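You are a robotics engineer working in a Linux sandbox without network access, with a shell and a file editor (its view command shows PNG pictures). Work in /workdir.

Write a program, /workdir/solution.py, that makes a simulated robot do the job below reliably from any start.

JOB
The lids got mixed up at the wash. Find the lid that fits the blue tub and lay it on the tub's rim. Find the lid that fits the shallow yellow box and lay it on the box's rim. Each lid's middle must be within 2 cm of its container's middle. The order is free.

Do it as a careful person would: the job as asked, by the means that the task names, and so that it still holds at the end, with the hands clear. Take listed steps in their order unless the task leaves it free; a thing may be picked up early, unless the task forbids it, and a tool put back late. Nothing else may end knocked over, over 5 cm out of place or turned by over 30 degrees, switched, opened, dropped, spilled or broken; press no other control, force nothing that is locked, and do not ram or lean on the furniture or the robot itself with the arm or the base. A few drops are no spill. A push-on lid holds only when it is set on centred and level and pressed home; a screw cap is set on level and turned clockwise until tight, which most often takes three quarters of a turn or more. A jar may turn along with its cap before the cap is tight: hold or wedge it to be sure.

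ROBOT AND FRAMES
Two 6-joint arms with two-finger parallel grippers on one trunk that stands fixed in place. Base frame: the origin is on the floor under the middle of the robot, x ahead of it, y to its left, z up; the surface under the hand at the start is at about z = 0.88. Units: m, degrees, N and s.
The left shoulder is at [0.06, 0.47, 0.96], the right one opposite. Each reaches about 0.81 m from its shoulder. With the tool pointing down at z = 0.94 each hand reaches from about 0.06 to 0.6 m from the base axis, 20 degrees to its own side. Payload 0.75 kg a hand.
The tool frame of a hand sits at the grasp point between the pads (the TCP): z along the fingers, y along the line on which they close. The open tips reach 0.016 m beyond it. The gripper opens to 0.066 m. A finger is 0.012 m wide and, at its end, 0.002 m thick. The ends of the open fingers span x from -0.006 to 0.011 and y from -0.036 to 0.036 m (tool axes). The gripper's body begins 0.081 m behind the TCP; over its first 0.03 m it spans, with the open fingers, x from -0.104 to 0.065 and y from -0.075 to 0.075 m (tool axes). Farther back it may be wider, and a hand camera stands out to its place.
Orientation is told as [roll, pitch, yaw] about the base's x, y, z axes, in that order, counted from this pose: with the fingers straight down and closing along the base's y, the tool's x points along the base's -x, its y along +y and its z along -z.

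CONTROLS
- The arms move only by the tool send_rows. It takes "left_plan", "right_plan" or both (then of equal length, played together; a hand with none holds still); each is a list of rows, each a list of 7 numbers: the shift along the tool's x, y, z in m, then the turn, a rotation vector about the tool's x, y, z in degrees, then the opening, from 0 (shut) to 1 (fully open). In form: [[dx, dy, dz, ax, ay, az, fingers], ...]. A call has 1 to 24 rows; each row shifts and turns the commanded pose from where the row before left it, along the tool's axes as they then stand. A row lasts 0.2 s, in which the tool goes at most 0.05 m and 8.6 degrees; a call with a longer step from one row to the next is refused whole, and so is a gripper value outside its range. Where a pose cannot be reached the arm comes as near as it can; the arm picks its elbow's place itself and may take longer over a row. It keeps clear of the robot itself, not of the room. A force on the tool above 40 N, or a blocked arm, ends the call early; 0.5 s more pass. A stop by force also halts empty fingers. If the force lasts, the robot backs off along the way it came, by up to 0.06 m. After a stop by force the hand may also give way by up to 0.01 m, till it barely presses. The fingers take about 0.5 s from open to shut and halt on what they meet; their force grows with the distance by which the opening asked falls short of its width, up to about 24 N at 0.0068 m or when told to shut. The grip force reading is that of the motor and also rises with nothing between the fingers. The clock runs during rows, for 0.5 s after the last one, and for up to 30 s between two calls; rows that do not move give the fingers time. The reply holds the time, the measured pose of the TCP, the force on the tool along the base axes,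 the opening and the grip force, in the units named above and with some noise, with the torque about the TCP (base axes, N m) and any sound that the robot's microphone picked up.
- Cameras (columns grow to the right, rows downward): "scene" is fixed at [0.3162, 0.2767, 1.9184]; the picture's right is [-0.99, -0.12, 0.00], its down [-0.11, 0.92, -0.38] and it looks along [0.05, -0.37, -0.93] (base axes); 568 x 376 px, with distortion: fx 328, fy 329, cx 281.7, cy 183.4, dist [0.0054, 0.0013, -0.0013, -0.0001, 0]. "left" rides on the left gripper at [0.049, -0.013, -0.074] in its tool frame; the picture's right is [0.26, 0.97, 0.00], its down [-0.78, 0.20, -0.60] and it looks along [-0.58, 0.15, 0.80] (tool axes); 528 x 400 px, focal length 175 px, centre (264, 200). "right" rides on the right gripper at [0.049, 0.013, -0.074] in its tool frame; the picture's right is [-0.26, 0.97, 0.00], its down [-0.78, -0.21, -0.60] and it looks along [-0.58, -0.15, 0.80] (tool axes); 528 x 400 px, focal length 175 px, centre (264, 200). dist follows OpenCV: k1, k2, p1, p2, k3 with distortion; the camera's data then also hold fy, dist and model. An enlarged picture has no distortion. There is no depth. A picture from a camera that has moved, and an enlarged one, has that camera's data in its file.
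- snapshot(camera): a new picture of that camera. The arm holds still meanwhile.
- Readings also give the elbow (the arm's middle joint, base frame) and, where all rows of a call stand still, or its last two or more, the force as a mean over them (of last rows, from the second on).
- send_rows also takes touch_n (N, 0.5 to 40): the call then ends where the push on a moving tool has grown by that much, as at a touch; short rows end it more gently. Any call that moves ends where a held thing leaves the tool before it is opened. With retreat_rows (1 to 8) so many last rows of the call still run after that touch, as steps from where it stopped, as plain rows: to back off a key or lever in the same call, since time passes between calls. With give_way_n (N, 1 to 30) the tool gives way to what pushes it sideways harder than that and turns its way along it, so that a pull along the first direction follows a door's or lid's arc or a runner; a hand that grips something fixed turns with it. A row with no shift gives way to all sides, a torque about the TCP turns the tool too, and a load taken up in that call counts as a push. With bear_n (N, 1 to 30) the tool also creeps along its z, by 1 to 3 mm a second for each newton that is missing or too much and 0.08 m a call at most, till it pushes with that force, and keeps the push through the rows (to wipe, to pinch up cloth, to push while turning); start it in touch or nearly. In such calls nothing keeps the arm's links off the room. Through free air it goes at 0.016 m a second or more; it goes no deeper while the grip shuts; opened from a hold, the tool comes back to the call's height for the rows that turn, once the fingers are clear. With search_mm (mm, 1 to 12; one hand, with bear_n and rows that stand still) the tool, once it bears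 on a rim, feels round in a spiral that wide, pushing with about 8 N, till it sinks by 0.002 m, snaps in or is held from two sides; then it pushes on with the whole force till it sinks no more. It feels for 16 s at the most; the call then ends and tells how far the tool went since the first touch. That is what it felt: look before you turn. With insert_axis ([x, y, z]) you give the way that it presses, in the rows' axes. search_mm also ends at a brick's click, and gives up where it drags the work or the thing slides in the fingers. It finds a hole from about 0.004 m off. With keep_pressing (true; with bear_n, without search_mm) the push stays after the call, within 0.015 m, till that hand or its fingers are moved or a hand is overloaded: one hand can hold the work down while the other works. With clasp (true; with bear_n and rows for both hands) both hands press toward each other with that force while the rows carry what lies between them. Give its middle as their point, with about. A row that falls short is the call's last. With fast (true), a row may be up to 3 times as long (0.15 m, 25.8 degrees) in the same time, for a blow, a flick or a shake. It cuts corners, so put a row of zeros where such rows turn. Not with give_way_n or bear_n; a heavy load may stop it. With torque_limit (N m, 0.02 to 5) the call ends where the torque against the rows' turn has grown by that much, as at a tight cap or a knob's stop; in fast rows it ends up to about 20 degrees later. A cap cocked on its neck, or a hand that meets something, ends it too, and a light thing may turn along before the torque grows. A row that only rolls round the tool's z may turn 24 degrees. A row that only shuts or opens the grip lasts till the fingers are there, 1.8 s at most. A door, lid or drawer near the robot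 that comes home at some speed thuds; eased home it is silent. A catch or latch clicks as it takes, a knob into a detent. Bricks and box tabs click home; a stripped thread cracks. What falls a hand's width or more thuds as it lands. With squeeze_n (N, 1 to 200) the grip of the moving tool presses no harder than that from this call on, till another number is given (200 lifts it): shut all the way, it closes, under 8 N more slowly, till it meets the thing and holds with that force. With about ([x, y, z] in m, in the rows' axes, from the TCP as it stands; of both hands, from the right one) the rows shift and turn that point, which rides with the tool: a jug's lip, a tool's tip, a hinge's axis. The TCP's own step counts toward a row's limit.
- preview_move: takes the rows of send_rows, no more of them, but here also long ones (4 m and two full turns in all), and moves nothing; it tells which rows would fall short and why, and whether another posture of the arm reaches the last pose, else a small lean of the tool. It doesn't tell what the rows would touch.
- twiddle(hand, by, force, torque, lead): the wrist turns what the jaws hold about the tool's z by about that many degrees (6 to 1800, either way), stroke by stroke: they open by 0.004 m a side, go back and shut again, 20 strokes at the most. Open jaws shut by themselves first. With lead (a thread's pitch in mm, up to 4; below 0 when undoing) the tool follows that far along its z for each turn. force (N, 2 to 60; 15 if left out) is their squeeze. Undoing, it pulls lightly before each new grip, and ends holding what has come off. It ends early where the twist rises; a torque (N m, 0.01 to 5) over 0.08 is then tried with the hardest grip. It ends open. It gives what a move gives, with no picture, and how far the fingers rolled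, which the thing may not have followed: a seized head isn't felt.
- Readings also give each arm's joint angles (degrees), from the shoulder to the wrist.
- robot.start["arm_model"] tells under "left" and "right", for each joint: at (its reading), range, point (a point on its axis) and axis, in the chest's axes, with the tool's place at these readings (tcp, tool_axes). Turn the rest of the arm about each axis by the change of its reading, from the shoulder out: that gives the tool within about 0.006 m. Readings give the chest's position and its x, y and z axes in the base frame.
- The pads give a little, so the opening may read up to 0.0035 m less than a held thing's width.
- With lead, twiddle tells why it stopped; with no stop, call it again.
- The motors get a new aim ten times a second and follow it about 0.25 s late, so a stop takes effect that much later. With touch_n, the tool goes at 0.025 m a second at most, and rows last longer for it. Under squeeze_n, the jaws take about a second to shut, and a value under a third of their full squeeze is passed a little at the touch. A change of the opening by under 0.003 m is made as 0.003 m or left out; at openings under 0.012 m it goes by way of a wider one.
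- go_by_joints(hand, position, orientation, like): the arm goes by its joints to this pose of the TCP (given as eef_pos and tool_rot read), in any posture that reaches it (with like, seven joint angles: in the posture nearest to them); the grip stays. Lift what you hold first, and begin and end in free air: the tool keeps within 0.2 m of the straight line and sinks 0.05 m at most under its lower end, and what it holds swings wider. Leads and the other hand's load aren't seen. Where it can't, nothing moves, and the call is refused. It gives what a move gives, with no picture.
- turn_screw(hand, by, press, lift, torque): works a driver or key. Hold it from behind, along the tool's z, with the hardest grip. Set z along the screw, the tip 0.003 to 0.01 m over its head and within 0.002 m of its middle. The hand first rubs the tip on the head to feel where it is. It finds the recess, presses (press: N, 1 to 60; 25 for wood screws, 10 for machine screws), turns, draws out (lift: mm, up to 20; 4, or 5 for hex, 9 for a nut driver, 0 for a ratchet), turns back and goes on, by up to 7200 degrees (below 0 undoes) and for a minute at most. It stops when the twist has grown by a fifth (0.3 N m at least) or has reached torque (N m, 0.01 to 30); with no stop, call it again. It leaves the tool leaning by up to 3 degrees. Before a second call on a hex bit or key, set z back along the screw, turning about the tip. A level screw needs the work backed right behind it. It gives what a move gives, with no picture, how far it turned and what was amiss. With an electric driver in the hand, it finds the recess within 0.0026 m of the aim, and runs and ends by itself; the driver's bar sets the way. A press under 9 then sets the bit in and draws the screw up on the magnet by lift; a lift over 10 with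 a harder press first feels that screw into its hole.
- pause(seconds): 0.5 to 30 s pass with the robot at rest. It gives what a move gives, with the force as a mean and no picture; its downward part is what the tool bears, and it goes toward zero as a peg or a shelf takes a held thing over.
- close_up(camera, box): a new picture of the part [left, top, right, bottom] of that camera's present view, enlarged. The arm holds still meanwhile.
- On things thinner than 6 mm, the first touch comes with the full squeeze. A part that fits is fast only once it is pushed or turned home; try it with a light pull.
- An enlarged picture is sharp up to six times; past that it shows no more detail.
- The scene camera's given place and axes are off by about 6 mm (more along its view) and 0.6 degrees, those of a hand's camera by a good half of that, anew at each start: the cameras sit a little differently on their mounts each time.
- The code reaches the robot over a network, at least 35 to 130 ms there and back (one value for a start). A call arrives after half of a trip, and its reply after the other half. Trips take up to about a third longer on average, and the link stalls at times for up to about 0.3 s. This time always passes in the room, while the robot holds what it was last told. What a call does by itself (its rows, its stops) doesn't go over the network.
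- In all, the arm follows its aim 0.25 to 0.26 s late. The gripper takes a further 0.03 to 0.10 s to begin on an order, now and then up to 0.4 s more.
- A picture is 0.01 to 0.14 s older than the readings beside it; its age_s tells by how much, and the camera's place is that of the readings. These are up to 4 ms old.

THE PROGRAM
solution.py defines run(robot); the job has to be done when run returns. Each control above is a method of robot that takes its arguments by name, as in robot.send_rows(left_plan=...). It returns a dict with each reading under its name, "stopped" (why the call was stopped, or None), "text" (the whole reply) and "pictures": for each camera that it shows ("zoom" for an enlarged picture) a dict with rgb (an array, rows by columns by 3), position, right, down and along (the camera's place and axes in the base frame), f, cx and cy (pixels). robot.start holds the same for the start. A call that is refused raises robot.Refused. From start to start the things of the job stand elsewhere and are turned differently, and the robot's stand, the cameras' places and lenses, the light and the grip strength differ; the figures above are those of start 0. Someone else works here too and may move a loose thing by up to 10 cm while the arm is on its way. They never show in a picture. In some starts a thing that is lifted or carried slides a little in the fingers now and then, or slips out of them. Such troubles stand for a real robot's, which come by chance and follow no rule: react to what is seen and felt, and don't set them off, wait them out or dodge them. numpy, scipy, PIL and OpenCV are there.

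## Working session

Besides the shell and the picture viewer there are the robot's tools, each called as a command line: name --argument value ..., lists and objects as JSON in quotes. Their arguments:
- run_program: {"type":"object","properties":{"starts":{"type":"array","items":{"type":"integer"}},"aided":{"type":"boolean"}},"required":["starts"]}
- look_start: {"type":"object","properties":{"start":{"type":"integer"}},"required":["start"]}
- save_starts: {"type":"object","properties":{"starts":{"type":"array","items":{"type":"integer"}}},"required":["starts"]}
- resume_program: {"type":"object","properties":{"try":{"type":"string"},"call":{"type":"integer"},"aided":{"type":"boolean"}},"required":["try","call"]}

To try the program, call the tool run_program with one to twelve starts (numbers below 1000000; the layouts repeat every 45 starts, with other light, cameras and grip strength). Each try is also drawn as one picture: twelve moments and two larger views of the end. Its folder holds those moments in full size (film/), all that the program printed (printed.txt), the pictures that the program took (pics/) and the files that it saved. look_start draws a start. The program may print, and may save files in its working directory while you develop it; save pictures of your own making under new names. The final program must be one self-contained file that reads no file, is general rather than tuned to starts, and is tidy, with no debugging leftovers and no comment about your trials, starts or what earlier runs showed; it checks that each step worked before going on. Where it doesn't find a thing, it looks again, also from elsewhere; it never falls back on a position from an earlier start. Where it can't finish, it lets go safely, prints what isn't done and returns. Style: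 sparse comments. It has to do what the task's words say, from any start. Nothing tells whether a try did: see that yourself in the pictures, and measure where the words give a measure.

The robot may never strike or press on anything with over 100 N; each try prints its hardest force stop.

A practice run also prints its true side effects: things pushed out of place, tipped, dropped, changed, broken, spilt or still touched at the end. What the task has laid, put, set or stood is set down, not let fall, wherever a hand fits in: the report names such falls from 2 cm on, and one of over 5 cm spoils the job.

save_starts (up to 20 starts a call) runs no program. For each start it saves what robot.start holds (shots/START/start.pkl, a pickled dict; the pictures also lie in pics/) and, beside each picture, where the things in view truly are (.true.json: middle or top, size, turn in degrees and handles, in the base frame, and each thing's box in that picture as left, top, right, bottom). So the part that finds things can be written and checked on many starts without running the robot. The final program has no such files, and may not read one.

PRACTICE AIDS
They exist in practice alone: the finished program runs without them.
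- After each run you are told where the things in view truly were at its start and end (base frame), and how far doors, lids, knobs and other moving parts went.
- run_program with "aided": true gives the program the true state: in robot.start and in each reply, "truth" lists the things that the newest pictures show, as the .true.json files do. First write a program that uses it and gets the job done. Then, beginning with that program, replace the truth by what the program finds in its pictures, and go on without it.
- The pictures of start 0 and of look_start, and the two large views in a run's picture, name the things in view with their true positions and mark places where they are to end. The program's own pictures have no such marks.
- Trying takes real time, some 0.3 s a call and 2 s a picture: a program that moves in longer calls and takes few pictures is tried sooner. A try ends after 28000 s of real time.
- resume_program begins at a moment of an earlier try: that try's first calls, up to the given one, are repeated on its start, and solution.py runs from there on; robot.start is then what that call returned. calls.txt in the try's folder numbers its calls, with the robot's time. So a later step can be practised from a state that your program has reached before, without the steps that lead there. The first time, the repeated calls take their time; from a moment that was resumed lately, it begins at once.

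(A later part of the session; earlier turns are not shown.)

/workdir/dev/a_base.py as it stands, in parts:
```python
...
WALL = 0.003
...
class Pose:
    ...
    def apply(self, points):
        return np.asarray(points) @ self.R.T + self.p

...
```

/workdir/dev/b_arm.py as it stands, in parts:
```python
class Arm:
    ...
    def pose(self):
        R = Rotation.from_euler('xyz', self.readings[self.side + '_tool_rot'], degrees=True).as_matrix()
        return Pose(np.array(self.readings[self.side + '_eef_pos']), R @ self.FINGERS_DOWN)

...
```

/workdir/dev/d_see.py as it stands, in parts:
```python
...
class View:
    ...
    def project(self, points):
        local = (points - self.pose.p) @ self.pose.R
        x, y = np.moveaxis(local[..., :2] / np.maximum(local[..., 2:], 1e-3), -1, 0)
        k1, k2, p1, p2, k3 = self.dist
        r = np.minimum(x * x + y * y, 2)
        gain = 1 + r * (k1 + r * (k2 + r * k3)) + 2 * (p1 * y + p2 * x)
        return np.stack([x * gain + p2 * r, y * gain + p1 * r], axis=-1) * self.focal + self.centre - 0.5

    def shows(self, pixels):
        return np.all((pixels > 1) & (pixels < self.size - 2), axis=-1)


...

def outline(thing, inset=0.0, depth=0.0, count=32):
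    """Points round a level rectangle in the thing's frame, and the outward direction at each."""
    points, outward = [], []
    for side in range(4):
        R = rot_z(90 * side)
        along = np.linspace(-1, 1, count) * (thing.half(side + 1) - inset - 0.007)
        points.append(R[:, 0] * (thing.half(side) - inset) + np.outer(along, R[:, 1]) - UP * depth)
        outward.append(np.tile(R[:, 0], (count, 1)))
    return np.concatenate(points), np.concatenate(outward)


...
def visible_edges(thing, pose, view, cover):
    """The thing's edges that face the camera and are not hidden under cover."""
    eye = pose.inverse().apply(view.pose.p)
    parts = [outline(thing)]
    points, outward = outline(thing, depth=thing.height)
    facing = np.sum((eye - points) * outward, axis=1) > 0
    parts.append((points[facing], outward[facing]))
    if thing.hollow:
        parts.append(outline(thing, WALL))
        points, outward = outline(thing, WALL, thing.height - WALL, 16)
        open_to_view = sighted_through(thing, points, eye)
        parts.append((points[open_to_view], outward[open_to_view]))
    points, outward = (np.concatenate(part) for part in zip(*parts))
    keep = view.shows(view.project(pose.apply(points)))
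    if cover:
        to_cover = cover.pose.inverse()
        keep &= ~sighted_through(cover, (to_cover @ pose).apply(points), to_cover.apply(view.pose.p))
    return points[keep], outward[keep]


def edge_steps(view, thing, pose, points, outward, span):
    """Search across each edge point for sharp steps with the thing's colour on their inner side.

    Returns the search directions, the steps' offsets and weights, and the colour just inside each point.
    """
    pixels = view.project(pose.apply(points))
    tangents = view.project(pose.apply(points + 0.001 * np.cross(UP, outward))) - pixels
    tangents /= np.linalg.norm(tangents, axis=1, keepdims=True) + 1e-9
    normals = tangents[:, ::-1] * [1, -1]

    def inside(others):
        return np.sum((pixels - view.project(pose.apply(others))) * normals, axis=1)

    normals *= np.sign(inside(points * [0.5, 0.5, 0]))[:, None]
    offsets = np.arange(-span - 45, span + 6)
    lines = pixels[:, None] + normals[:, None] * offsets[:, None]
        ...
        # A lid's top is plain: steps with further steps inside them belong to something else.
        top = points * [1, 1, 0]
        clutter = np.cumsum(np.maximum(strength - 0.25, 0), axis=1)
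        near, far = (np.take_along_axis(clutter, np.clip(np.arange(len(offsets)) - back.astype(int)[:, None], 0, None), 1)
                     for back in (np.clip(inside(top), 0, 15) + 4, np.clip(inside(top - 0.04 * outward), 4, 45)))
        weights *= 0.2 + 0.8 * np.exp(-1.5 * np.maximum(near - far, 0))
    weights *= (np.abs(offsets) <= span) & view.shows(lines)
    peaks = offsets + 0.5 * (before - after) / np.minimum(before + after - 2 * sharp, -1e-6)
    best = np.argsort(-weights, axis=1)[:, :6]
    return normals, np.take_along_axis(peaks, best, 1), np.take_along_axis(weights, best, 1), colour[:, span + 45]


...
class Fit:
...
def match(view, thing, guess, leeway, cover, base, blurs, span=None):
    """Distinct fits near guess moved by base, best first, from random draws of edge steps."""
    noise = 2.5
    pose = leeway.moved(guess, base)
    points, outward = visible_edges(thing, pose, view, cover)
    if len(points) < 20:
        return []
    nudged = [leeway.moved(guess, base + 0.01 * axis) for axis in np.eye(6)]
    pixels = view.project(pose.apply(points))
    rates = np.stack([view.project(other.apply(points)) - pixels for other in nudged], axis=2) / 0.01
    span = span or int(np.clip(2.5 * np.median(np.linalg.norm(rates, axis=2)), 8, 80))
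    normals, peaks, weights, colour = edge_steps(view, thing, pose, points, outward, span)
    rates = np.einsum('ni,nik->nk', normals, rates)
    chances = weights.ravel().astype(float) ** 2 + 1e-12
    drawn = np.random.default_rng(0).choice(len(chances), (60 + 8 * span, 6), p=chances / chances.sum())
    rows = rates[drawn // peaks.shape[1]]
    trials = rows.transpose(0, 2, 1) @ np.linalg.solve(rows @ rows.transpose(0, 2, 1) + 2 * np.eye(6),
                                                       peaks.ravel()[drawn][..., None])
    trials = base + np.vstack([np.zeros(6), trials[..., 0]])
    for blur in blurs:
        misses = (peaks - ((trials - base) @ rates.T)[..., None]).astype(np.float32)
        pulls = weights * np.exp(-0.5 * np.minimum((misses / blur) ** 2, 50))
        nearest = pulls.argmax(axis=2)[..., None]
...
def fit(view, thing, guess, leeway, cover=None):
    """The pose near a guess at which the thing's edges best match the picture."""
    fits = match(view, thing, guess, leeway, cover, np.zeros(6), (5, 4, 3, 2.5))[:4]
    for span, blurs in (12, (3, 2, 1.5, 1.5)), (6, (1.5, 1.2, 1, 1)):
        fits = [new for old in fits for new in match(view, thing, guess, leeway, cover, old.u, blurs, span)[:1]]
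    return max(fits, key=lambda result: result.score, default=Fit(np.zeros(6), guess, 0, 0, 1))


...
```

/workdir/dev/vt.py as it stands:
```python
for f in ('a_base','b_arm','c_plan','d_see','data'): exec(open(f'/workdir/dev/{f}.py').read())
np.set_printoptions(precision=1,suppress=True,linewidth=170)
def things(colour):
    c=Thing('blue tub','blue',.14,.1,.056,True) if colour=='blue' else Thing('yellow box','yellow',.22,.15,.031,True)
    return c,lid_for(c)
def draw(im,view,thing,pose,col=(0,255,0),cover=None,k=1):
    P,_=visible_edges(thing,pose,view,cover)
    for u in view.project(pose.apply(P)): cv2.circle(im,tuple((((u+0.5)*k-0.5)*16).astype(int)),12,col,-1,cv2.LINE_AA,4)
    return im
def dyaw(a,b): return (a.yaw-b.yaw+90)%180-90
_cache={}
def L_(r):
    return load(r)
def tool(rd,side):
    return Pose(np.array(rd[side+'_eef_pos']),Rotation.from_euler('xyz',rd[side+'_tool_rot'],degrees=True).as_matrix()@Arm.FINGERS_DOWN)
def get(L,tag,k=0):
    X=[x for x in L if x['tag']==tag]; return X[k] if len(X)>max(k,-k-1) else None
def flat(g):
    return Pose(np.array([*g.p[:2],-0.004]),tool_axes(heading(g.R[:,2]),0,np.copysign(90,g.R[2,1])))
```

View /workdir/tmp/a.png

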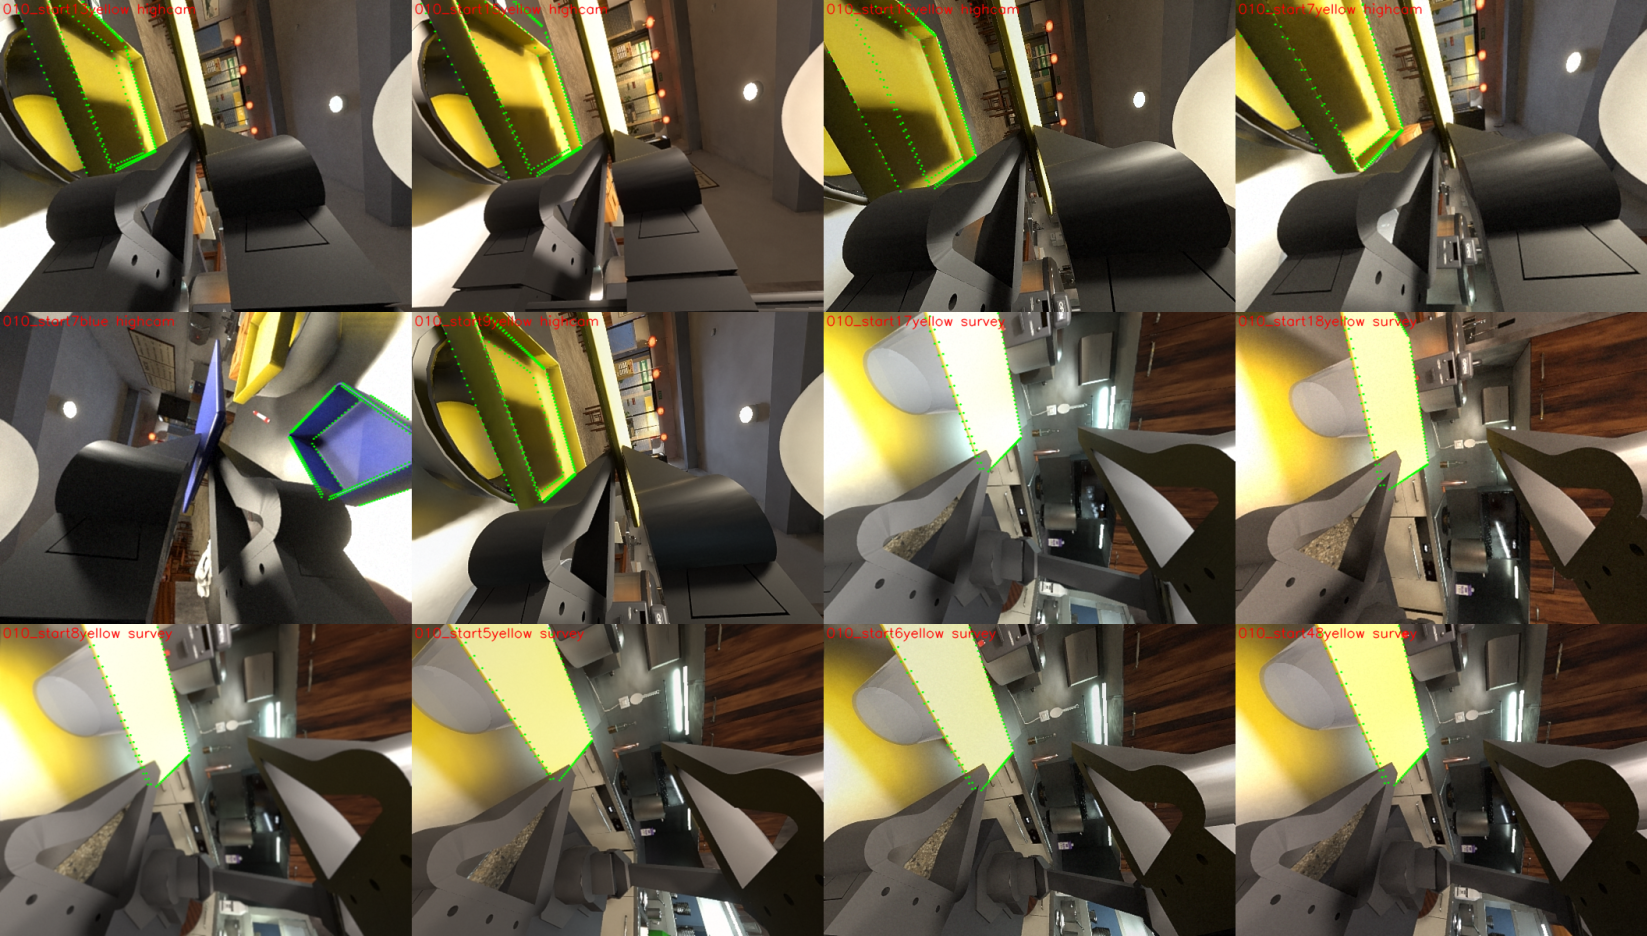

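```bash
cd /workdir; python - <<'E'
p='dev/d_see.py'; s=open(p).read()
s=s.replace("def outline(thing, inset=0.0, depth=0.0, count=32):","def outline(thing, inset=0.0, depth=0.0, count=120):")
s=s.replace("thing.height - WALL, 16)","thing.height - WALL)")
s=s.replace('''    keep = view.shows(view.project(pose.apply(points)))
''','''    pixels = view.project(pose.apply(points))
    keep = view.shows(pixels)
''')
s=s.replace('''    return points[keep], outward[keep]
''','''    spacing = np.linalg.norm(np.diff(pixels, axis=0, append=pixels[-1:]), axis=1)
    run = np.cumsum(keep * ndimage.median_filter(spacing, 3))
    picked = np.unique(np.searchsorted(run, np.linspace(0, run[-1], 240)[1:-1]))
    return points[picked], outward[picked]
''')
s=s.replace('''    span = span or int(np.clip(2.5 * np.median(np.linalg.norm(rates, axis=2)), 8, 80))
''','''    span = span or int(np.clip(2.5 * np.percentile(np.linalg.norm(rates, axis=2), 80), 8, 110))
''')
s=s.replace('''    chances = weights.ravel().astype(float) ** 2 + 1e-12
''','''    likely = np.exp(-0.5 * peaks ** 2 / (2 * np.sum(rates ** 2, axis=1, keepdims=True) + 4))
    chances = (likely * weights ** 2).ravel() + 1e-12
''')
s=s.replace("best = np.argsort(-weights, axis=1)[:, :6]","best = np.argsort(-weights, axis=1)[:, :4 + span // 15]")
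s=s.replace('''    fits = match(view, thing, guess, leeway, cover, np.zeros(6), (5, 4, 3, 2.5))[:4]
    for span, blurs in (12, (3, 2, 1.5, 1.5)), (6, (1.5, 1.2, 1, 1)):
        fits = [new for old in fits for new in match(view, thing, guess, leeway, cover, old.u, blurs, span)[:1]]
    return max(fits, key=lambda result: result.score, default=Fit(np.zeros(6), guess, 0, 0, 1))
''','''    fits = match(view, thing, guess, leeway, cover, np.zeros(6), (6, 4, 3, 3))
    for count, span, blurs in (8, 20, (4, 3, 2, 2)), (4, 10, (2, 1.5, 1.5)), (3, 6, (1.5, 1.2, 1, 1)):
        fits = [new for old in fits[:count] for new in match(view, thing, guess, leeway, cover, old.u, blurs, span)[:1]]
        fits.sort(key=lambda result: -result.score)
    return fits[0] if fits else Fit(np.zeros(6), guess, 0, 0, 1)
''')
open(p,'w').write(s)
E
time python dev/t4.py
```

```text
start0  b E  -2   2  -2 a2.3 s0.48 u0.59 d 3  |    0  -7    9 y 1.9 t 5/ 3 s0.53 u0.60 d 2  |   -8   3    3 y 1.0 t10/11 s0.44 u0.62 d 2  
start0  y E   3   9 -21 a7.2 s0.51 u0.63 d 5 1|   55 247  117 y89.3 t 1/ 0 s0.48 u0.70 d 4  |   49 236   60 y88.6 t 5/ 0 s0.50 u0.64 d18 1
start13 b E   8  -9 -15 a3.3 s0.56 u0.70 d 4  |   -2  -1    5 y 0.0 t 4/ 4 s0.59 u0.71 d 2  |   -3   1    4 y 0.4 t11/10 s0.48 u0.65 d 2 1
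start13 y E  -0   7  -8 a2.7 s0.56 u0.68 d 5  |   -3 -42    7 y-0.2 t 3/ 1 s0.46 u0.57 d 3  |   -2  -4    4 y 0.3 t 4/ 3 s0.46 u0.63 d 5  
start15 b E   0   5  -2 a1.6 s0.45 u0.58 d 3  |   -3   7    0 y-0.5 t 2/ 2 s0.56 u0.66 d 2 1|   -2   3   -3 y-0.2 t11/11 s0.37 u0.68 d 3  
start15 y E   9   6 -11 a2.4 s0.40 u0.58 d 6 1|   -2 -10    8 y 1.2 t 3/ 1 s0.49 u0.66 d 4 2|   -4 -27  -22 y-1.2 t 7/ 3 s0.65 u0.82 d 6 2
start16 b E  -7   0   3 a1.1 s0.51 u0.62 d 3  |   -1   8    6 y 0.8 t 1/ 1 s0.56 u0.65 d 3  |  -16   6   15 y 1.6 t 8/10 s0.42 u0.55 d 2  
start16 y E  -5   4   4 a3.1 s0.55 u0.69 d 6 2|   -5  -7    3 y 0.1 t 2/ 5 s0.49 u0.65 d 3 2|   -8 -39   -0 y-2.2 t 2/ 2 s0.51 u0.59 d 3  
start17 b E   5  -1  -0 a1.4 s0.51 u0.65 d 3  |    1  -6   10 y 0.5 t 2/ 1 s0.58 u0.65 d 2  |  -97 -24   28 y-1.4 t 9/ 9 s0.46 u0.61 d 3 2
start17 y E  -3 -11   1 a5.3 s0.35 u0.77 d11  |    0  -2    3 y-0.2 t 5/ 3 s0.68 u0.74 d 3  |  -12  -4    5 y 2.1 t 1/ 6 s0.49 u0.57 d 5 2
start18 b E   3 -10 -10 a2.9 s0.57 u0.70 d 4  |   -3  -2    5 y 0.2 t 4/ 4 s0.54 u0.65 d 2  |  -37  58  -26 y-0.8 t10/10 s0.42 u0.57 d 3 2
start18 y E   0  -4   2 a3.7 s0.34 u0.78 d 8 1|   -3  -6    3 y 0.2 t 3/ 3 s0.58 u0.67 d 3  |    3 -19  -30 y 0.5 t 4/ 3 s0.55 u0.72 d 6 2
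start48 b E -22   4  -5 a7.2 s0.65 u0.72 d 3  |   -3  -3    2 y 0.3 t 6/ 9 s0.57 u0.71 d 2  |   -1  -0    3 y 0.9 t 8/ 6 s0.48 u0.66 d 2  
start48 y E -10 -11  10 a2.0 s0.61 u0.72 d 8 1|   -4   2    6 y-1.7 t 5/ 2 s0.62 u0.68 d 3 2|  -96 -11   19 y 2.3 t 2/ 5 s0.61 u0.74 d 5 2
start5  b E   5  12  15 a5.5 s0.55 u0.62 d 4  |    2  -5    2 y-1.9 t 4/ 6 s0.35 u0.65 d 3  |    0  -7    3 y-0.7 t 9/ 9 s0.19 u0.59 d 3  
start5  y E   6  18 -14 a3.1 s0.58 u0.65 d 9 2|    6   7    5 y 2.4 t 1/ 2 s0.66 u0.72 d 3  |  -60 -11  -33 y 3.2 t 4/ 2 s0.73 u0.87 d 6 2
start6  b E -10  -8 -13 a3.7 s0.46 u0.56 d 3  |   -1  -8   11 y-1.3 t 3/ 4 s0.55 u0.60 d 2  |   -4  -6    7 y-0.9 t 8/ 7 s0.43 u0.61 d 2  
start6  y E   1   5  -2 a2.8 s0.43 u0.67 d10 1|   -2   3    6 y-0.4 t 3/ 3 s0.65 u0.73 d 3  |   -6 -17    4 y-0.7 t 5/ 4 s0.64 u0.70 d 3 2
start7  b E  -4   8  13 a3.2 s0.58 u0.68 d 3  |   -0   3    1 y-0.9 t 4/ 3 s0.57 u0.69 d 2  |   -2   6   -2 y-0.5 t13/12 s0.37 u0.53 d 2  
start7  y E   5   4 -17 a2.8 s0.57 u0.66 d 9 2|   12  -6   -1 y-1.6 t 5/ 4 s0.65 u0.72 d 3  |  -63  -5   -4 y 1.1 t 4/ 5 s0.55 u0.67 d 6 2
start8  b E  -6   6  -2 a3.9 s0.56 u0.66 d 4  |   -3  -0    1 y-1.6 t 3/ 3 s0.35 u0.66 d 5  |  -55  12  -43 y 2.2 t 5/11 s0.39 u0.68 d 4  
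start8  y E   2   6 -10 a3.4 s0.27 u0.64 d11 1|    0 -14    5 y 0.2 t 4/ 3 s0.58 u0.63 d 3  |   34 -21    5 y-0.9 t 8/ 3 s0.40 u0.53 d 4 1
start9  b E -14   8  -3 a4.7 s0.56 u0.65 d 3  |    0   4   -2 y-0.8 t 3/ 2 s0.57 u0.64 d 2  |   -1   2   -3 y-1.0 t12/11 s0.50 u0.57 d 1  
start9  y E   0  -4  -2 a3.7 s0.57 u0.67 d 5 2|   -5  -7    3 y 0.5 t 2/ 2 s0.63 u0.74 d 3  |  -69 -24   -6 y 0.8 t 5/ 3 s0.53 u0.65 d 9 2
real	1m22.909s
user	1m53.198s
sys	0m1.451s
```

```bash
cd /workdir; ls; ls dev; wc -l dev/*.py; cat dev/a_base.py dev/b_arm.py
```

```text
dev
pics
runs
shots
solution.py
start0
tmp
a_base.py
aided.py
b_arm.py
c_plan.py
cover.py
d_see.py
data.py
e1.py
e2.py
e3.py
lib0.py
lm.py
mont.py
plantest.py
pt2.py
pt3.py
show.py
t1.py
t2.py
t3.py
t4.py
vt.py
  120 dev/a_base.py
   95 dev/aided.py
  137 dev/b_arm.py
  196 dev/c_plan.py
   19 dev/cover.py
  239 dev/d_see.py
    7 dev/data.py
   25 dev/e1.py
   32 dev/e2.py
   17 dev/e3.py
   80 dev/lib0.py
   22 dev/lm.py
   11 dev/mont.py
   25 dev/plantest.py
   11 dev/pt2.py
   28 dev/pt3.py
    4 dev/show.py
   18 dev/t1.py
    7 dev/t2.py
   13 dev/t3.py
   24 dev/t4.py
   19 dev/vt.py
 1149 total
"""Lay the fitting lids on the blue tub and on the yellow box.

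A lid is wider than the jaws open, so it is pinched by its faces at an edge, laid on the rim
a little short so that the lower finger stays outside the wall, and then pushed to the middle.
"""
import itertools
import warnings
from dataclasses import dataclass, replace

import cv2
import numpy as np
from scipy import ndimage
from scipy.spatial.transform import Rotation

TABLE = 0.88
UP = np.array([0.0, 0.0, 1.0])
TIP = 0.016
LID_THICKNESS = 0.008
FLANGE = 0.004
OVERHANG = 0.002
WALL = 0.003
STAND_RADIUS = 0.05


class Trouble(Exception):
    """A step did not work out."""


def rot_y(degrees):
    c, s = np.cos(np.radians(degrees)), np.sin(np.radians(degrees))
    return np.array([[c, 0, s], [0, 1, 0], [-s, 0, c]])


def rot_z(degrees):
    c, s = np.cos(np.radians(degrees)), np.sin(np.radians(degrees))
    return np.array([[c, -s, 0], [s, c, 0], [0, 0, 1]])


def turn(vector):
    return Rotation.from_rotvec(vector).as_matrix()


def turn_vector(R):
    return Rotation.from_matrix(R).as_rotvec()


def heading(vector):
    return np.degrees(np.arctan2(vector[1], vector[0]))


def tool_axes(yaw, pitch, roll):
    """Fingers toward yaw and pitched below the level; at roll 0 the jaws close level."""
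    return rot_z(yaw) @ rot_y(90 + pitch) @ rot_z(roll)


@dataclass(frozen=True)
class Pose:
    p: np.ndarray
    R: np.ndarray

    def __matmul__(self, other):
        return Pose(self.p + self.R @ other.p, self.R @ other.R)

    def __add__(self, shift):
        return Pose(self.p + shift, self.R)

    def inverse(self):
        return Pose(-self.R.T @ self.p, self.R.T)

    def apply(self, points):
        return np.asarray(points) @ self.R.T + self.p

    def at_height(self, z):
        return self + UP * (z - self.p[2])

    def gap(self, other):
        """Distance in m and angle in degrees to another pose."""
        angle = np.degrees(np.linalg.norm(turn_vector(self.R.T @ other.R)))
        return np.linalg.norm(other.p - self.p), angle

    def line_to(self, other, step, angle_step):
        distance, angle = self.gap(other)
        count = int(max(1, np.ceil(distance / step), np.ceil(angle / angle_step)))
        vector = turn_vector(self.R.T @ other.R)
        return [Pose(self.p + (other.p - self.p) * k, self.R @ turn(vector * k))
                for k in np.arange(1, count + 1) / count]

    @property
    def yaw(self):
        return heading(self.R[:, 0])

    @property
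    def tilt(self):
        return np.degrees(np.arccos(np.clip(self.R[2, 2], -1, 1)))

    def levelled(self):
        return Pose(self.p, rot_z(self.yaw))


@dataclass
class Thing:
    """A box-shaped thing. Its pose is the middle of its top, with x along its length."""
    name: str
    colour: str
    length: float
    width: float
    height: float
    hollow: bool
    pose: Pose = None

    def half(self, side):
        """Distance from the middle to a side; sides count quarter turns from +x."""
        return (self.length, self.width)[side % 2] / 2


def lid_for(container):
    return Thing('lid of the ' + container.name, container.colour, container.length + 2 * OVERHANG,
                 container.width + 2 * OVERHANG, FLANGE, False)


class Arm:
    """Kinematics and straight moves of one arm, with the joints' friction lag fed forward."""
    JOINTS = [0, 1, 3, 4, 5, 6]
    LAG = np.array([0.25, 0.85, 0.55, 0.3, 0.35, 0.3])
    FINGERS_DOWN = np.diag([-1.0, 1.0, -1.0])

    def __init__(self, robot, side, readings):
        self.robot, self.side, self.readings = robot, side, readings
        model = robot.start['arm_model'][side]
        points = np.array(model['point']) + robot.start['chest position']
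        tcp = np.array(model['tcp']) + robot.start['chest position']
        self.sign = -1 if side == 'left' else 1
        self.limits = np.array(model['range'])[self.JOINTS]
        self.shoulder = points[1]
        upper = points[3] - points[1]
        self.upper = np.linalg.norm(upper)
        self.fore = np.linalg.norm(points[5] - points[3])
        self.hand = np.linalg.norm(tcp - points[5])
        outward = rot_z(self.sign * model['at'][0])[:, 0]
        self.crook = np.degrees(np.arctan2(upper @ outward, upper[2])) - model['at'][1]
        self.opening = 1.0
        self.sag = np.array([0.0, -0.7, -0.35, 0.0, 0.0, 0.0])
        self.command = self.forward(self.joints + self.sag)

    @property
    def pose(self):
        R = Rotation.from_euler('xyz', self.readings[self.side + '_tool_rot'], degrees=True).as_matrix()
        return Pose(np.array(self.readings[self.side + '_eef_pos']), R @ self.FINGERS_DOWN)

    @property
    def joints(self):
        return np.array(self.readings[self.side + '_joint angles'])[self.JOINTS]

    @property
    def width(self):
        return self.readings[self.side + '_gripper_width']

    def elbow(self, q):
        return self.shoulder + rot_z(self.sign * q[0]) @ rot_y(q[1] + self.crook)[:, 2] * self.upper

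    def forward(self, q):
        fore = rot_z(self.sign * q[0]) @ rot_y(q[1] + q[2])
        R = fore @ rot_z(self.sign * q[3]) @ rot_y(q[4]) @ rot_z(self.sign * q[5])
        return Pose(self.elbow(q) + fore[:, 2] * self.fore + R[:, 2] * self.hand, R)

    def solve(self, pose, bend):
        """Joint angles for a pose with the wrist bent to the given side, ranges aside."""
        wrist = pose.p - self.hand * pose.R[:, 2] - self.shoulder
        cosine = (wrist @ wrist - self.upper ** 2 - self.fore ** 2) / (2 * self.upper * self.fore)
        fold = np.arccos(np.clip(cosine, -1, 1))
        lean = np.arctan2(np.hypot(*wrist[:2]), wrist[2]) - np.arctan2(
            self.fore * np.sin(fold), self.upper + self.fore * np.cos(fold))
        swing, lift, fold = heading(wrist), np.degrees(lean) - self.crook, np.degrees(fold) + self.crook
        M = (rot_z(swing) @ rot_y(lift + fold)).T @ pose.R
        return np.array([self.sign * swing, lift, fold, self.sign * heading(bend * M[:2, 2]),
                         bend * np.degrees(np.arccos(np.clip(M[2, 2], -1, 1))),
                         self.sign * heading(bend * M[2, :2] * [-1, 1])])

    def slack(self, q):
        """Degrees left to the nearest joint stop, stretched or folded elbow, or straight wrist."""
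        stops = np.minimum(q - self.limits[:, 0], self.limits[:, 1] - q).min()
        return min(stops, q[2] - self.crook - 18, 168 - q[2], abs(q[4]) - 14, 115 - abs(q[0]))

    def path_slack(self, poses, bend):
        """The least slack on straight moves through the poses."""
        line = poses[:1] + [pose for a, b in zip(poses, poses[1:]) for pose in a.line_to(b, 0.03, 6)]
        q = np.array([self.solve(pose, bend) for pose in line])
        if len(q) > 1 and np.abs(np.diff(q, axis=0)).max() > 60:
            return -90.0
        return min(self.slack(row) for row in q)

    @property
    def bend(self):
        return 1 if self.joints[4] >= 0 else -1

    def note(self, reply):
        self.readings.update(reply)
        if reply['stopped'] or any('out of reach' in key for key in reply):
            self.command = self.forward(self.joints + self.sag)
        if reply['stopped']:
            raise Trouble(f"the {self.side} arm stopped: {reply['stopped']}")

    def swing_to(self, pose, bend):
        """Change posture through free air."""
        q = self.solve(pose, bend)
        with warnings.catch_warnings():
            warnings.simplefilter('ignore')
            angles = Rotation.from_matrix(pose.R @ self.FINGERS_DOWN).as_euler('xyz', degrees=True)
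        reply = self.robot.go_by_joints(hand=self.side, position=pose.p.tolist(), orientation=angles.tolist(),
                                        like=np.insert(q, 2, 0).tolist())
        self.command = pose
        self.note(reply)

    def send(self, rows):
        for first in range(0, len(rows), 24):
            self.note(self.robot.send_rows(**{self.side + '_plan': rows[first:first + 24]}))

    def move(self, goal, step=0.03):
        bend = self.bend
        q = self.solve(self.pose, bend)
        lag = self.solve(self.command, bend) - q - self.sag
        line = self.pose.line_to(goal, step, 200 * step)
        swiftest = np.abs(np.diff([q] + [self.solve(pose, bend) for pose in line], axis=0)).max()
        if swiftest > 12:
            step *= max(0.25, 12 / swiftest)
            line = self.pose.line_to(goal, step, 200 * step)
        rows, travel = [], np.zeros(6)
        for pose in line:
            change = (self.solve(pose, bend) - q + 180) % 360 - 180
            q = q + change
            lag = np.clip(lag + change * 2.5, np.minimum(lag, -self.LAG), np.maximum(lag, self.LAG))
            travel = np.where(travel * change > 0, travel + change, change)
            for aim in self.command.line_to(self.forward(q + self.sag + lag), 0.048, 8.4):
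                row = self.command.inverse() @ aim
                rows.append([*row.p.tolist(), *np.degrees(turn_vector(row.R)).tolist(), self.opening])
                self.command = aim
        self.send(rows)
        if self.bend == bend:
            seen = self.solve(self.command, bend) - self.solve(self.pose, bend) - self.LAG * np.sign(travel)
            self.sag += np.where(np.abs(travel) > 1, 0.6, 0) * np.clip(seen - self.sag, -2, 2)

    def reach(self, goal, step=0.03, within=0.0015):
        """Move, and correct by the readings until the tool is there."""
        for _ in range(5):
            self.move(goal, step)
            distance, angle = self.pose.gap(goal)
            if distance < within and angle < 0.8:
                return
        if distance > 0.012:
            raise Trouble(f'the {self.side} hand does not get to its goal')

    def set_jaws(self, opening, rows=1):
        stages = np.linspace(self.opening, opening, rows + 1)[1:]
        self.opening = float(opening)
        self.send([[0, 0, 0, 0, 0, 0, float(stage)] for stage in stages])
```

```bash
cd /workdir; cat dev/c_plan.py dev/aided.py
```

```text
# The hand as balls (x, y, z, radius) in the tool frame: rail, camera, bracket, motor, wrist, finger roots.
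HAND = np.array(
    [(x, y, -0.087, 0.012) for x in (-0.012, 0.012) for y in (-0.064, -0.04, 0.04, 0.064)]
    + [(0.052, 0, -0.077, 0.025), (-0.045, 0, -0.1, 0.025), (-0.087, 0, -0.118, 0.028)]
    + [(0, 0, -0.11, 0.036), (0, 0, -0.15, 0.038), (0, 0, -0.2, 0.045)]
    + [(x, y, -0.05, 0.014) for x in (-0.016, 0.016) for y in (-0.04, 0.04)])
BACK_OFF = 0.04
SURVEY_RISE = 0.06
CARRY_RISE = 0.1
SWING_RISE = 0.045
PUSH_RISE = 0.13


def obstacles(things, lifted=None):
    """Upright prisms (pose of the top, half sizes, rounding, depth); a raised thing has a stand under it."""
    prisms = []
    for thing in things:
        top = thing.pose.levelled()
        depth = thing.height if thing.hollow else LID_THICKNESS
        if thing is not lifted:
            prisms.append((top, np.array([thing.half(0), thing.half(1)]), 0, depth))
        if top.p[2] - depth > TABLE + 0.03:
            radius = thing.half(0) - 0.005 if thing.hollow else STAND_RADIUS
            prisms.append((top + -UP * depth, np.zeros(2), radius, 1))
    return prisms


def clearance(tool, prisms):
    points, radii = tool.apply(HAND[:, :3]), HAND[:, 3]
    least = (points[:, 2] - radii).min() - TABLE
    for top, half, rounding, depth in prisms:
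        local = (points - top.p) @ top.R
        beside = np.linalg.norm(np.maximum(np.abs(local[:, :2]) - half, 0), axis=1) - rounding
        above = np.maximum(local[:, 2], -depth - local[:, 2])
        least = min(least, (np.hypot(np.maximum(beside, 0), np.maximum(above, 0)) - radii).min())
    return least


def backed_off(tool, distance=BACK_OFF):
    return tool + -distance * rot_z(heading(tool.R[:, 2]))[:, 0]


def crowding(gap):
    return 6 * max(0, 1 - gap / 0.035) ** 2


def straining(slack):
    return 4 * max(0, 1 - slack / 20) ** 2


def tipped(pose, downhill, hinge, degrees):
    """The pose tilted toward a heading of its own frame, about a line through its point hinge."""
    axis = Pose(hinge, rot_z(downhill))
    return pose @ axis @ Pose(np.zeros(3), rot_y(degrees)) @ axis.inverse()


def take_pose(lid, grip):
    """The tool's pose for the pinch. The lid gets tipped on its stand, which keeps the hand's rail high."""
    inward = grip.R[:, 2]
    lever = STAND_RADIUS - grip.p @ inward
    tilt = min(8, np.degrees(0.015 / lever))
    return tipped(lid.pose.levelled(), heading(inward), inward * STAND_RADIUS - UP * LID_THICKNESS, tilt) @ grip


def lay_pose(container, lid, grip, side, end):
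    """The lid's pose at release: far edge on the rim, and short enough for the lower finger to pass the wall.

    grip is the tool in the lid's frame, side the gripped side, and end (0 or 1) the way round.
    """
    outward = rot_z(90 * side)[:, 0]
    tips = grip.apply([[-0.006, 0, TIP], [0.009, 0, TIP]]) @ outward
    short = container.half(side) - tips.min() + 0.01
    flat = Pose(container.pose.p + UP * FLANGE, rot_z(container.pose.yaw + 180 * end))
    flat = flat + flat.R @ outward * short
    for tilt in range(3, 19):
        pose = tipped(flat, 90 * side + 180, -outward * lid.half(side) - UP * FLANGE, tilt)
        if clearance(pose @ grip, []) > 0.016:
            break
    return pose


@dataclass
class Grasp:
    arm: Arm
    bend: int
    grip: Pose
    side: int
    end: int
    cost: float


def edge_grips(lid):
    """Pinches at the lid's edges whose lower finger misses the stand: (side, tool in the lid's frame, cost)."""
    for side, slant, roll in itertools.product(range(4), range(-40, 41, 5), (-90, 90)):
        reach = lid.half(side + 1) - 0.022
        for along in np.linspace(-reach, reach, 2 * int(reach / 0.015) + 1):
            free = STAND_RADIUS + 0.003
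            depth = min(0.02, lid.half(side) - np.sqrt(max(0, free ** 2 - max(0, abs(along) - 0.008) ** 2)))
            if depth > 0.016:
                R = tool_axes(90 * side + 180 + slant, 0, roll)
                tip = rot_z(90 * side) @ [lid.half(side) - depth, along, -LID_THICKNESS / 2]
                cost = (slant / 25) ** 2 + (along / reach) ** 2
                yield side, Pose(tip - R[:, 2] * TIP, R), cost


def carry_height(things):
    return max(thing.pose.p[2] for thing in things) + CARRY_RISE


def carried(tool, height, pitch=0):
    """The tool raised, with its jaws closing upright."""
    return Pose(tool.p, tool_axes(heading(tool.R[:, 2]), pitch, np.copysign(90, tool.R[2, 1]))).at_height(height)


def aloft(tool, height):
    """Where swings to and from a pose near the work begin and end."""
    return carried(tool, height + SWING_RISE, 20)


def slewed(tool, degrees):
    return Pose(tool.p, rot_z(degrees) @ tool.R)


def plan_grasp(arms, lid, container, others):
    """The arm, pinch and way round with the most room at both ends of the carry."""
    prisms = obstacles(others + [container, lid])
    later = obstacles(others + [container, lid], lifted=lid)
    height = carry_height(others + [container, lid])
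    options = []
    for side, grip, cost in edge_grips(lid):
        take = take_pose(lid, grip)
        ways = [(arm, bend) for arm in arms for bend in (1, -1) if arm.slack(arm.solve(take, bend)) > 2]
        if not ways:
            continue
        gap = min(clearance(take, prisms), clearance(backed_off(take), prisms))
        if gap < 0.006:
            continue
        # Close to the robot the counter is least likely to be cluttered.
        cost += crowding(gap) + 10 * max(0, np.hypot(*backed_off(take, 0.09).p[:2]) - 0.45)
        for end in (0, 1):
            give = lay_pose(container, lid, grip, side, end) @ grip
            for arm, bend in ways:
                slack = min(arm.slack(arm.solve(pose, bend)) for pose in (take, slewed(give, -4), slewed(give, 4)))
                if slack > 1:
                    gap = min(clearance(give, later), clearance(backed_off(give), later))
                    if gap > 0.006:
                        total = cost + crowding(gap) + 0.7 * (arm.sign * grip.R[2, 1] < 0)
                        options.append((Grasp(arm, bend, grip, side, end, total + 1.5 * straining(slack)), take, give))
    best = None
    for grasp, take, give in sorted(options, key=lambda option: option[0].cost):
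        if best and grasp.cost >= best.cost:
            break
        ready = backed_off(take)
        path = [aloft(ready, height), ready + UP * SURVEY_RISE, ready, take, carried(take, height),
                carried(give, height), give, backed_off(give), carried(backed_off(give), height)]
        slack = grasp.arm.path_slack(path, grasp.bend)
        grasp.cost += 0.3 * straining(slack)
        if slack > 2 and (best is None or grasp.cost < best.cost):
            best = grasp
    return best


@dataclass
class Push:
    arm: Arm
    bend: int
    start: Pose
    finish: Pose
    cost: float


def plan_push(arms, start, finish, things):
    """Shut fingers, pointing steeply down, whose leading edge goes from one point to another."""
    prisms = obstacles(things)
    way = (finish - start) / np.linalg.norm(finish - start)
    outline = np.array([[-0.009, 0, 0.003], [0.011, 0, 0.003], [0.001, -0.005, 0.003], [0.001, 0.005, 0.003]])
    options = []
    for pitch, slant, roll in itertools.product((60, 72, 85), (0, -40, 40, -90, 90, 180), (0, 90, -90, 180)):
        if slant == 180 and pitch < 72:
            continue
        R = tool_axes(heading(way) + slant, pitch, roll)
        edge = max(outline @ R.T, key=lambda point: point @ way)
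        ends = [Pose(start - edge, R), Pose(finish - edge, R)]
        gap = min(clearance(pose, prisms) for pose in ends)
        for arm, bend in itertools.product(arms, (1, -1)):
            slack = min(arm.slack(arm.solve(pose, bend)) for pose in [ends[0] + UP * PUSH_RISE] + ends)
            if slack > 2 and gap > 0.006:
                cost = (straining(slack) + crowding(gap) + ((pitch - 68) / 15) ** 2 + abs(slant) / 60
                        + 0.3 * (roll % 180 != 0) + 0.5 * arms.index(arm))
                options.append(Push(arm, bend, *ends, cost))
    for push in sorted(options, key=lambda option: option.cost):
        if push.arm.path_slack([push.start + UP * PUSH_RISE, push.start, push.finish], push.bend) > 2:
            return push
    return None


import pickle,builtins
_f=open('log.txt','w')
def print(*a): builtins.print(*a,file=_f,flush=True)
np.set_printoptions(precision=4,suppress=True,linewidth=160)
def project(c,P):
    d=np.atleast_2d(P)-c['position']; z=d@c['along']
    return np.stack([c['cx']+c['f']*(d@c['right'])/z,c['cy']+c.get('fy',c['f'])*(d@c['down'])/z],-1)
class Job:
    def __init__(s,robot):
        s.robot=robot; s.rd=dict(robot.start); s.arms=[Arm(robot,h,s.rd) for h in('left','right')]
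        tub=Thing('blue tub','blue',.14,.1,.056,True); box=Thing('yellow food box','yellow',.22,.15,.031,True)
        s.things=[tub,lid_for(tub),box,lid_for(box)]; s.scene=robot.start['pictures']['scene']; s.log=[]; s.T={}
        s.truth(robot.start)
    def truth(s,rep):
        for x in rep['truth']:
            o=s.T.get(x['name'])
            if o is not None and 'pen' not in x['name'] and 'tub lid' not in x['name'] and 'box lid' not in x['name'] and np.linalg.norm(np.subtract(o['centre'],x['centre']))>0.006: print('CHANGED',x['name'],o['centre'],x['centre'],s.rd['t'])
            s.T[x['name']]=x
        for t,n in zip(s.things,['blue tub','blue tub lid','yellow food box','yellow food box lid']):
            x=s.T[n]; t.true=x
            new=Pose(np.array([*x['centre'][:2],x['centre'][2]+x['size'][2]/2]),rot_z(x['yaw']+(90 if 'yellow' in n else 0)))
            if t.pose is not None and t.hollow and new.gap(t.pose)[0]>0.008: print('MOVED',n,t.pose.p,new.p,t.pose.yaw,new.yaw,s.rd['t'])
            t.pose=new
    def keep(s,rep,c,tag):
        s.truth(rep); pic=dict(rep['pictures'][c]); pic['rgb']=cv2.imencode('.png',pic['rgb'])[1]
        s.log.append(dict(tag=tag,pic=pic,truth=dict(s.T),seen=[x['name'] for x in rep['truth']],rd={k:v for k,v in s.rd.items() if k.startswith(('left_','right_'))}))
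    def zoom(s,t,tag,m=0.045):
        uv=project(s.scene,t.pose.apply([[a*(t.half(0)+m),b*(t.half(1)+m),0] for a in(-1,1) for b in(-1,1)]))
        H,W=s.scene['rgb'].shape[:2]
        b=np.clip([*uv.min(0),*uv.max(0)],0,[W,H,W,H])
        s.keep(s.robot.close_up(camera='scene',box=[int(x) for x in b]),'zoom',t.colour+' '+tag)
    def snap(s,c,tag): s.keep(s.robot.snapshot(camera=c),c,tag)
    def park(s,arm):
        arm.swing_to(arm.forward(np.array([-35,-45,105,0,70,0.])),1)
    def say(s,tag,lid,c):
        d=c.pose.inverse()@lid.pose
        print(tag,'t',s.rd['t'],'lid',lid.true['centre'],'tilt',lid.true['tilt'],'rel mm',(d.p*1000).round(),'yaw',round((d.yaw+90)%180-90))
    def cover(s,c,lid):
        others=[t for t in s.things if t is not c and t is not lid]
        s.zoom(lid,'lid'); s.zoom(c,'pot')
        g=plan_grasp(s.arms,lid,c,others); arm=g.arm; h=carry_height(s.things)
        take=take_pose(lid,g.grip); ready=backed_off(take); s.log.append(dict(tag=c.colour+' plan',arm=arm.side,grip=(g.grip.p,g.grip.R),side=g.side))
        print('==',c.name,arm.side,g.bend,'grip',g.grip.p,'yaw',heading(take.R[:,2]))
        arm.swing_to(aloft(ready,h),g.bend)
        p0=lid.pose; arm.reach(ready+UP*SURVEY_RISE); s.snap(arm.side,c.colour+' survey')
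        if p0.gap(lid.pose)[0]>0.004: print('LIDMOVED',p0.p,lid.pose.p)
        take=take_pose(lid,g.grip); ready=backed_off(take)
        arm.reach(ready); pass
        arm.reach(take,0.01); s.zoom(lid,'take')
        arm.set_jaws(0.25,4); arm.set_jaws(0); print('width',arm.width)
        arm.move(take+UP*0.02,0.01); arm.reach(carried(take,h))
        s.zoom(replace(lid,pose=arm.pose@g.grip.inverse()),'held'); s.snap(arm.side,c.colour+' heldcam')
        exp=arm.pose@g.grip.inverse(); print('held: true-expected',((lid.pose.p-exp.p)*1000).round(1),'yaw',round((lid.pose.yaw-exp.yaw+90)%180-90,1),'tilt',lid.true['tilt'],round(exp.tilt,1),'w',arm.width)
        goal=lay_pose(c,lid,g.grip,g.side,g.end)
        arm.reach(carried(goal@g.grip,h)); s.zoom(c,'high',0.08); s.snap(arm.side,c.colour+' highcam')
        for up in (0.04,0.012,0):
            goal=lay_pose(c,lid,g.grip,g.side,g.end)
            if up==0.04: arm.reach(goal@g.grip+UP*up)
            else:
                exp=arm.pose@g.grip.inverse(); dy=(exp.yaw-lid.pose.yaw+90)%180-90
                print('   err',((lid.pose.p-exp.p)*1000).round(1),round(-dy,1),'tilt',lid.true['tilt'],round(exp.tilt,1),'w',arm.width)
                tgt=Pose(goal.p+exp.p-lid.pose.p+UP*up,rot_z(dy)@goal.R)@g.grip
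                arm.reach(tgt,0.01)
            s.zoom(c,'over%d'%(up*1000),0.055)
            if up==0.04: s.snap(arm.side,c.colour+' overcam')
        s.say('down',lid,c)
        arm.set_jaws(0.55 if goal.tilt<5 else 1,5)
        arm.move(backed_off(arm.pose),0.01); arm.move(carried(arm.pose,h)); arm.set_jaws(1)
        s.zoom(c,'laid',0.055); s.say('laid',lid,c)
        side=(g.side+2*g.end)%4; d=c.pose.inverse()@lid.pose
        out=lid.half(side)+d.p@rot_z(90*side)[:,0]
        o=c.pose.R@rot_z(90*side)[:,0]; mid=c.pose.p+UP*0.002
        P=plan_push([arm]+[a for a in s.arms if a is not arm],mid+o*(out+0.025),mid+o*lid.half(side),others+[c]); parm=P.arm
        print('push',parm.side,P.bend,round(P.cost,1))
        if parm is not arm: s.park(arm)
        parm.swing_to(P.start+UP*PUSH_RISE,P.bend); parm.set_jaws(0); parm.reach(P.start); s.snap(parm.side,c.colour+' pushcam')
        for k in range(3):
            d=(lid.pose.p-c.pose.p)@o
            if k and d<0.002: break
            parm.move(P.finish if k==0 else parm.pose+-o*(d+0.001),0.005); s.zoom(c,'pushing',0.055); s.say('pushed',lid,c)
        parm.move(P.start,0.015); parm.move(P.start+UP*PUSH_RISE); s.park(parm); parm.set_jaws(1)
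        s.zoom(c,'done',0.055); s.say('done',lid,c)
_note=Arm.note
def note(self,reply):
    if reply['stopped'] or any('out of reach' in key for key in reply): print('NOTE',reply['stopped'],[(k,v) for k,v in reply.items() if 'reach' in k],reply[self.side+'_joint angles'],reply[self.side+'_eef_pos'],'cmd',self.solve(self.command,self.bend),'sag',self.sag)
    _note(self,reply)
Arm.note=note
def run(robot):
    j=Job(robot)
    try:
        for a in j.arms: j.park(a)
        j.snap('scene','overview')
        j.cover(*j.things[:2]); j.cover(*j.things[2:])
    finally:
        pickle.dump(j.log,open('log.pkl','wb'))
```

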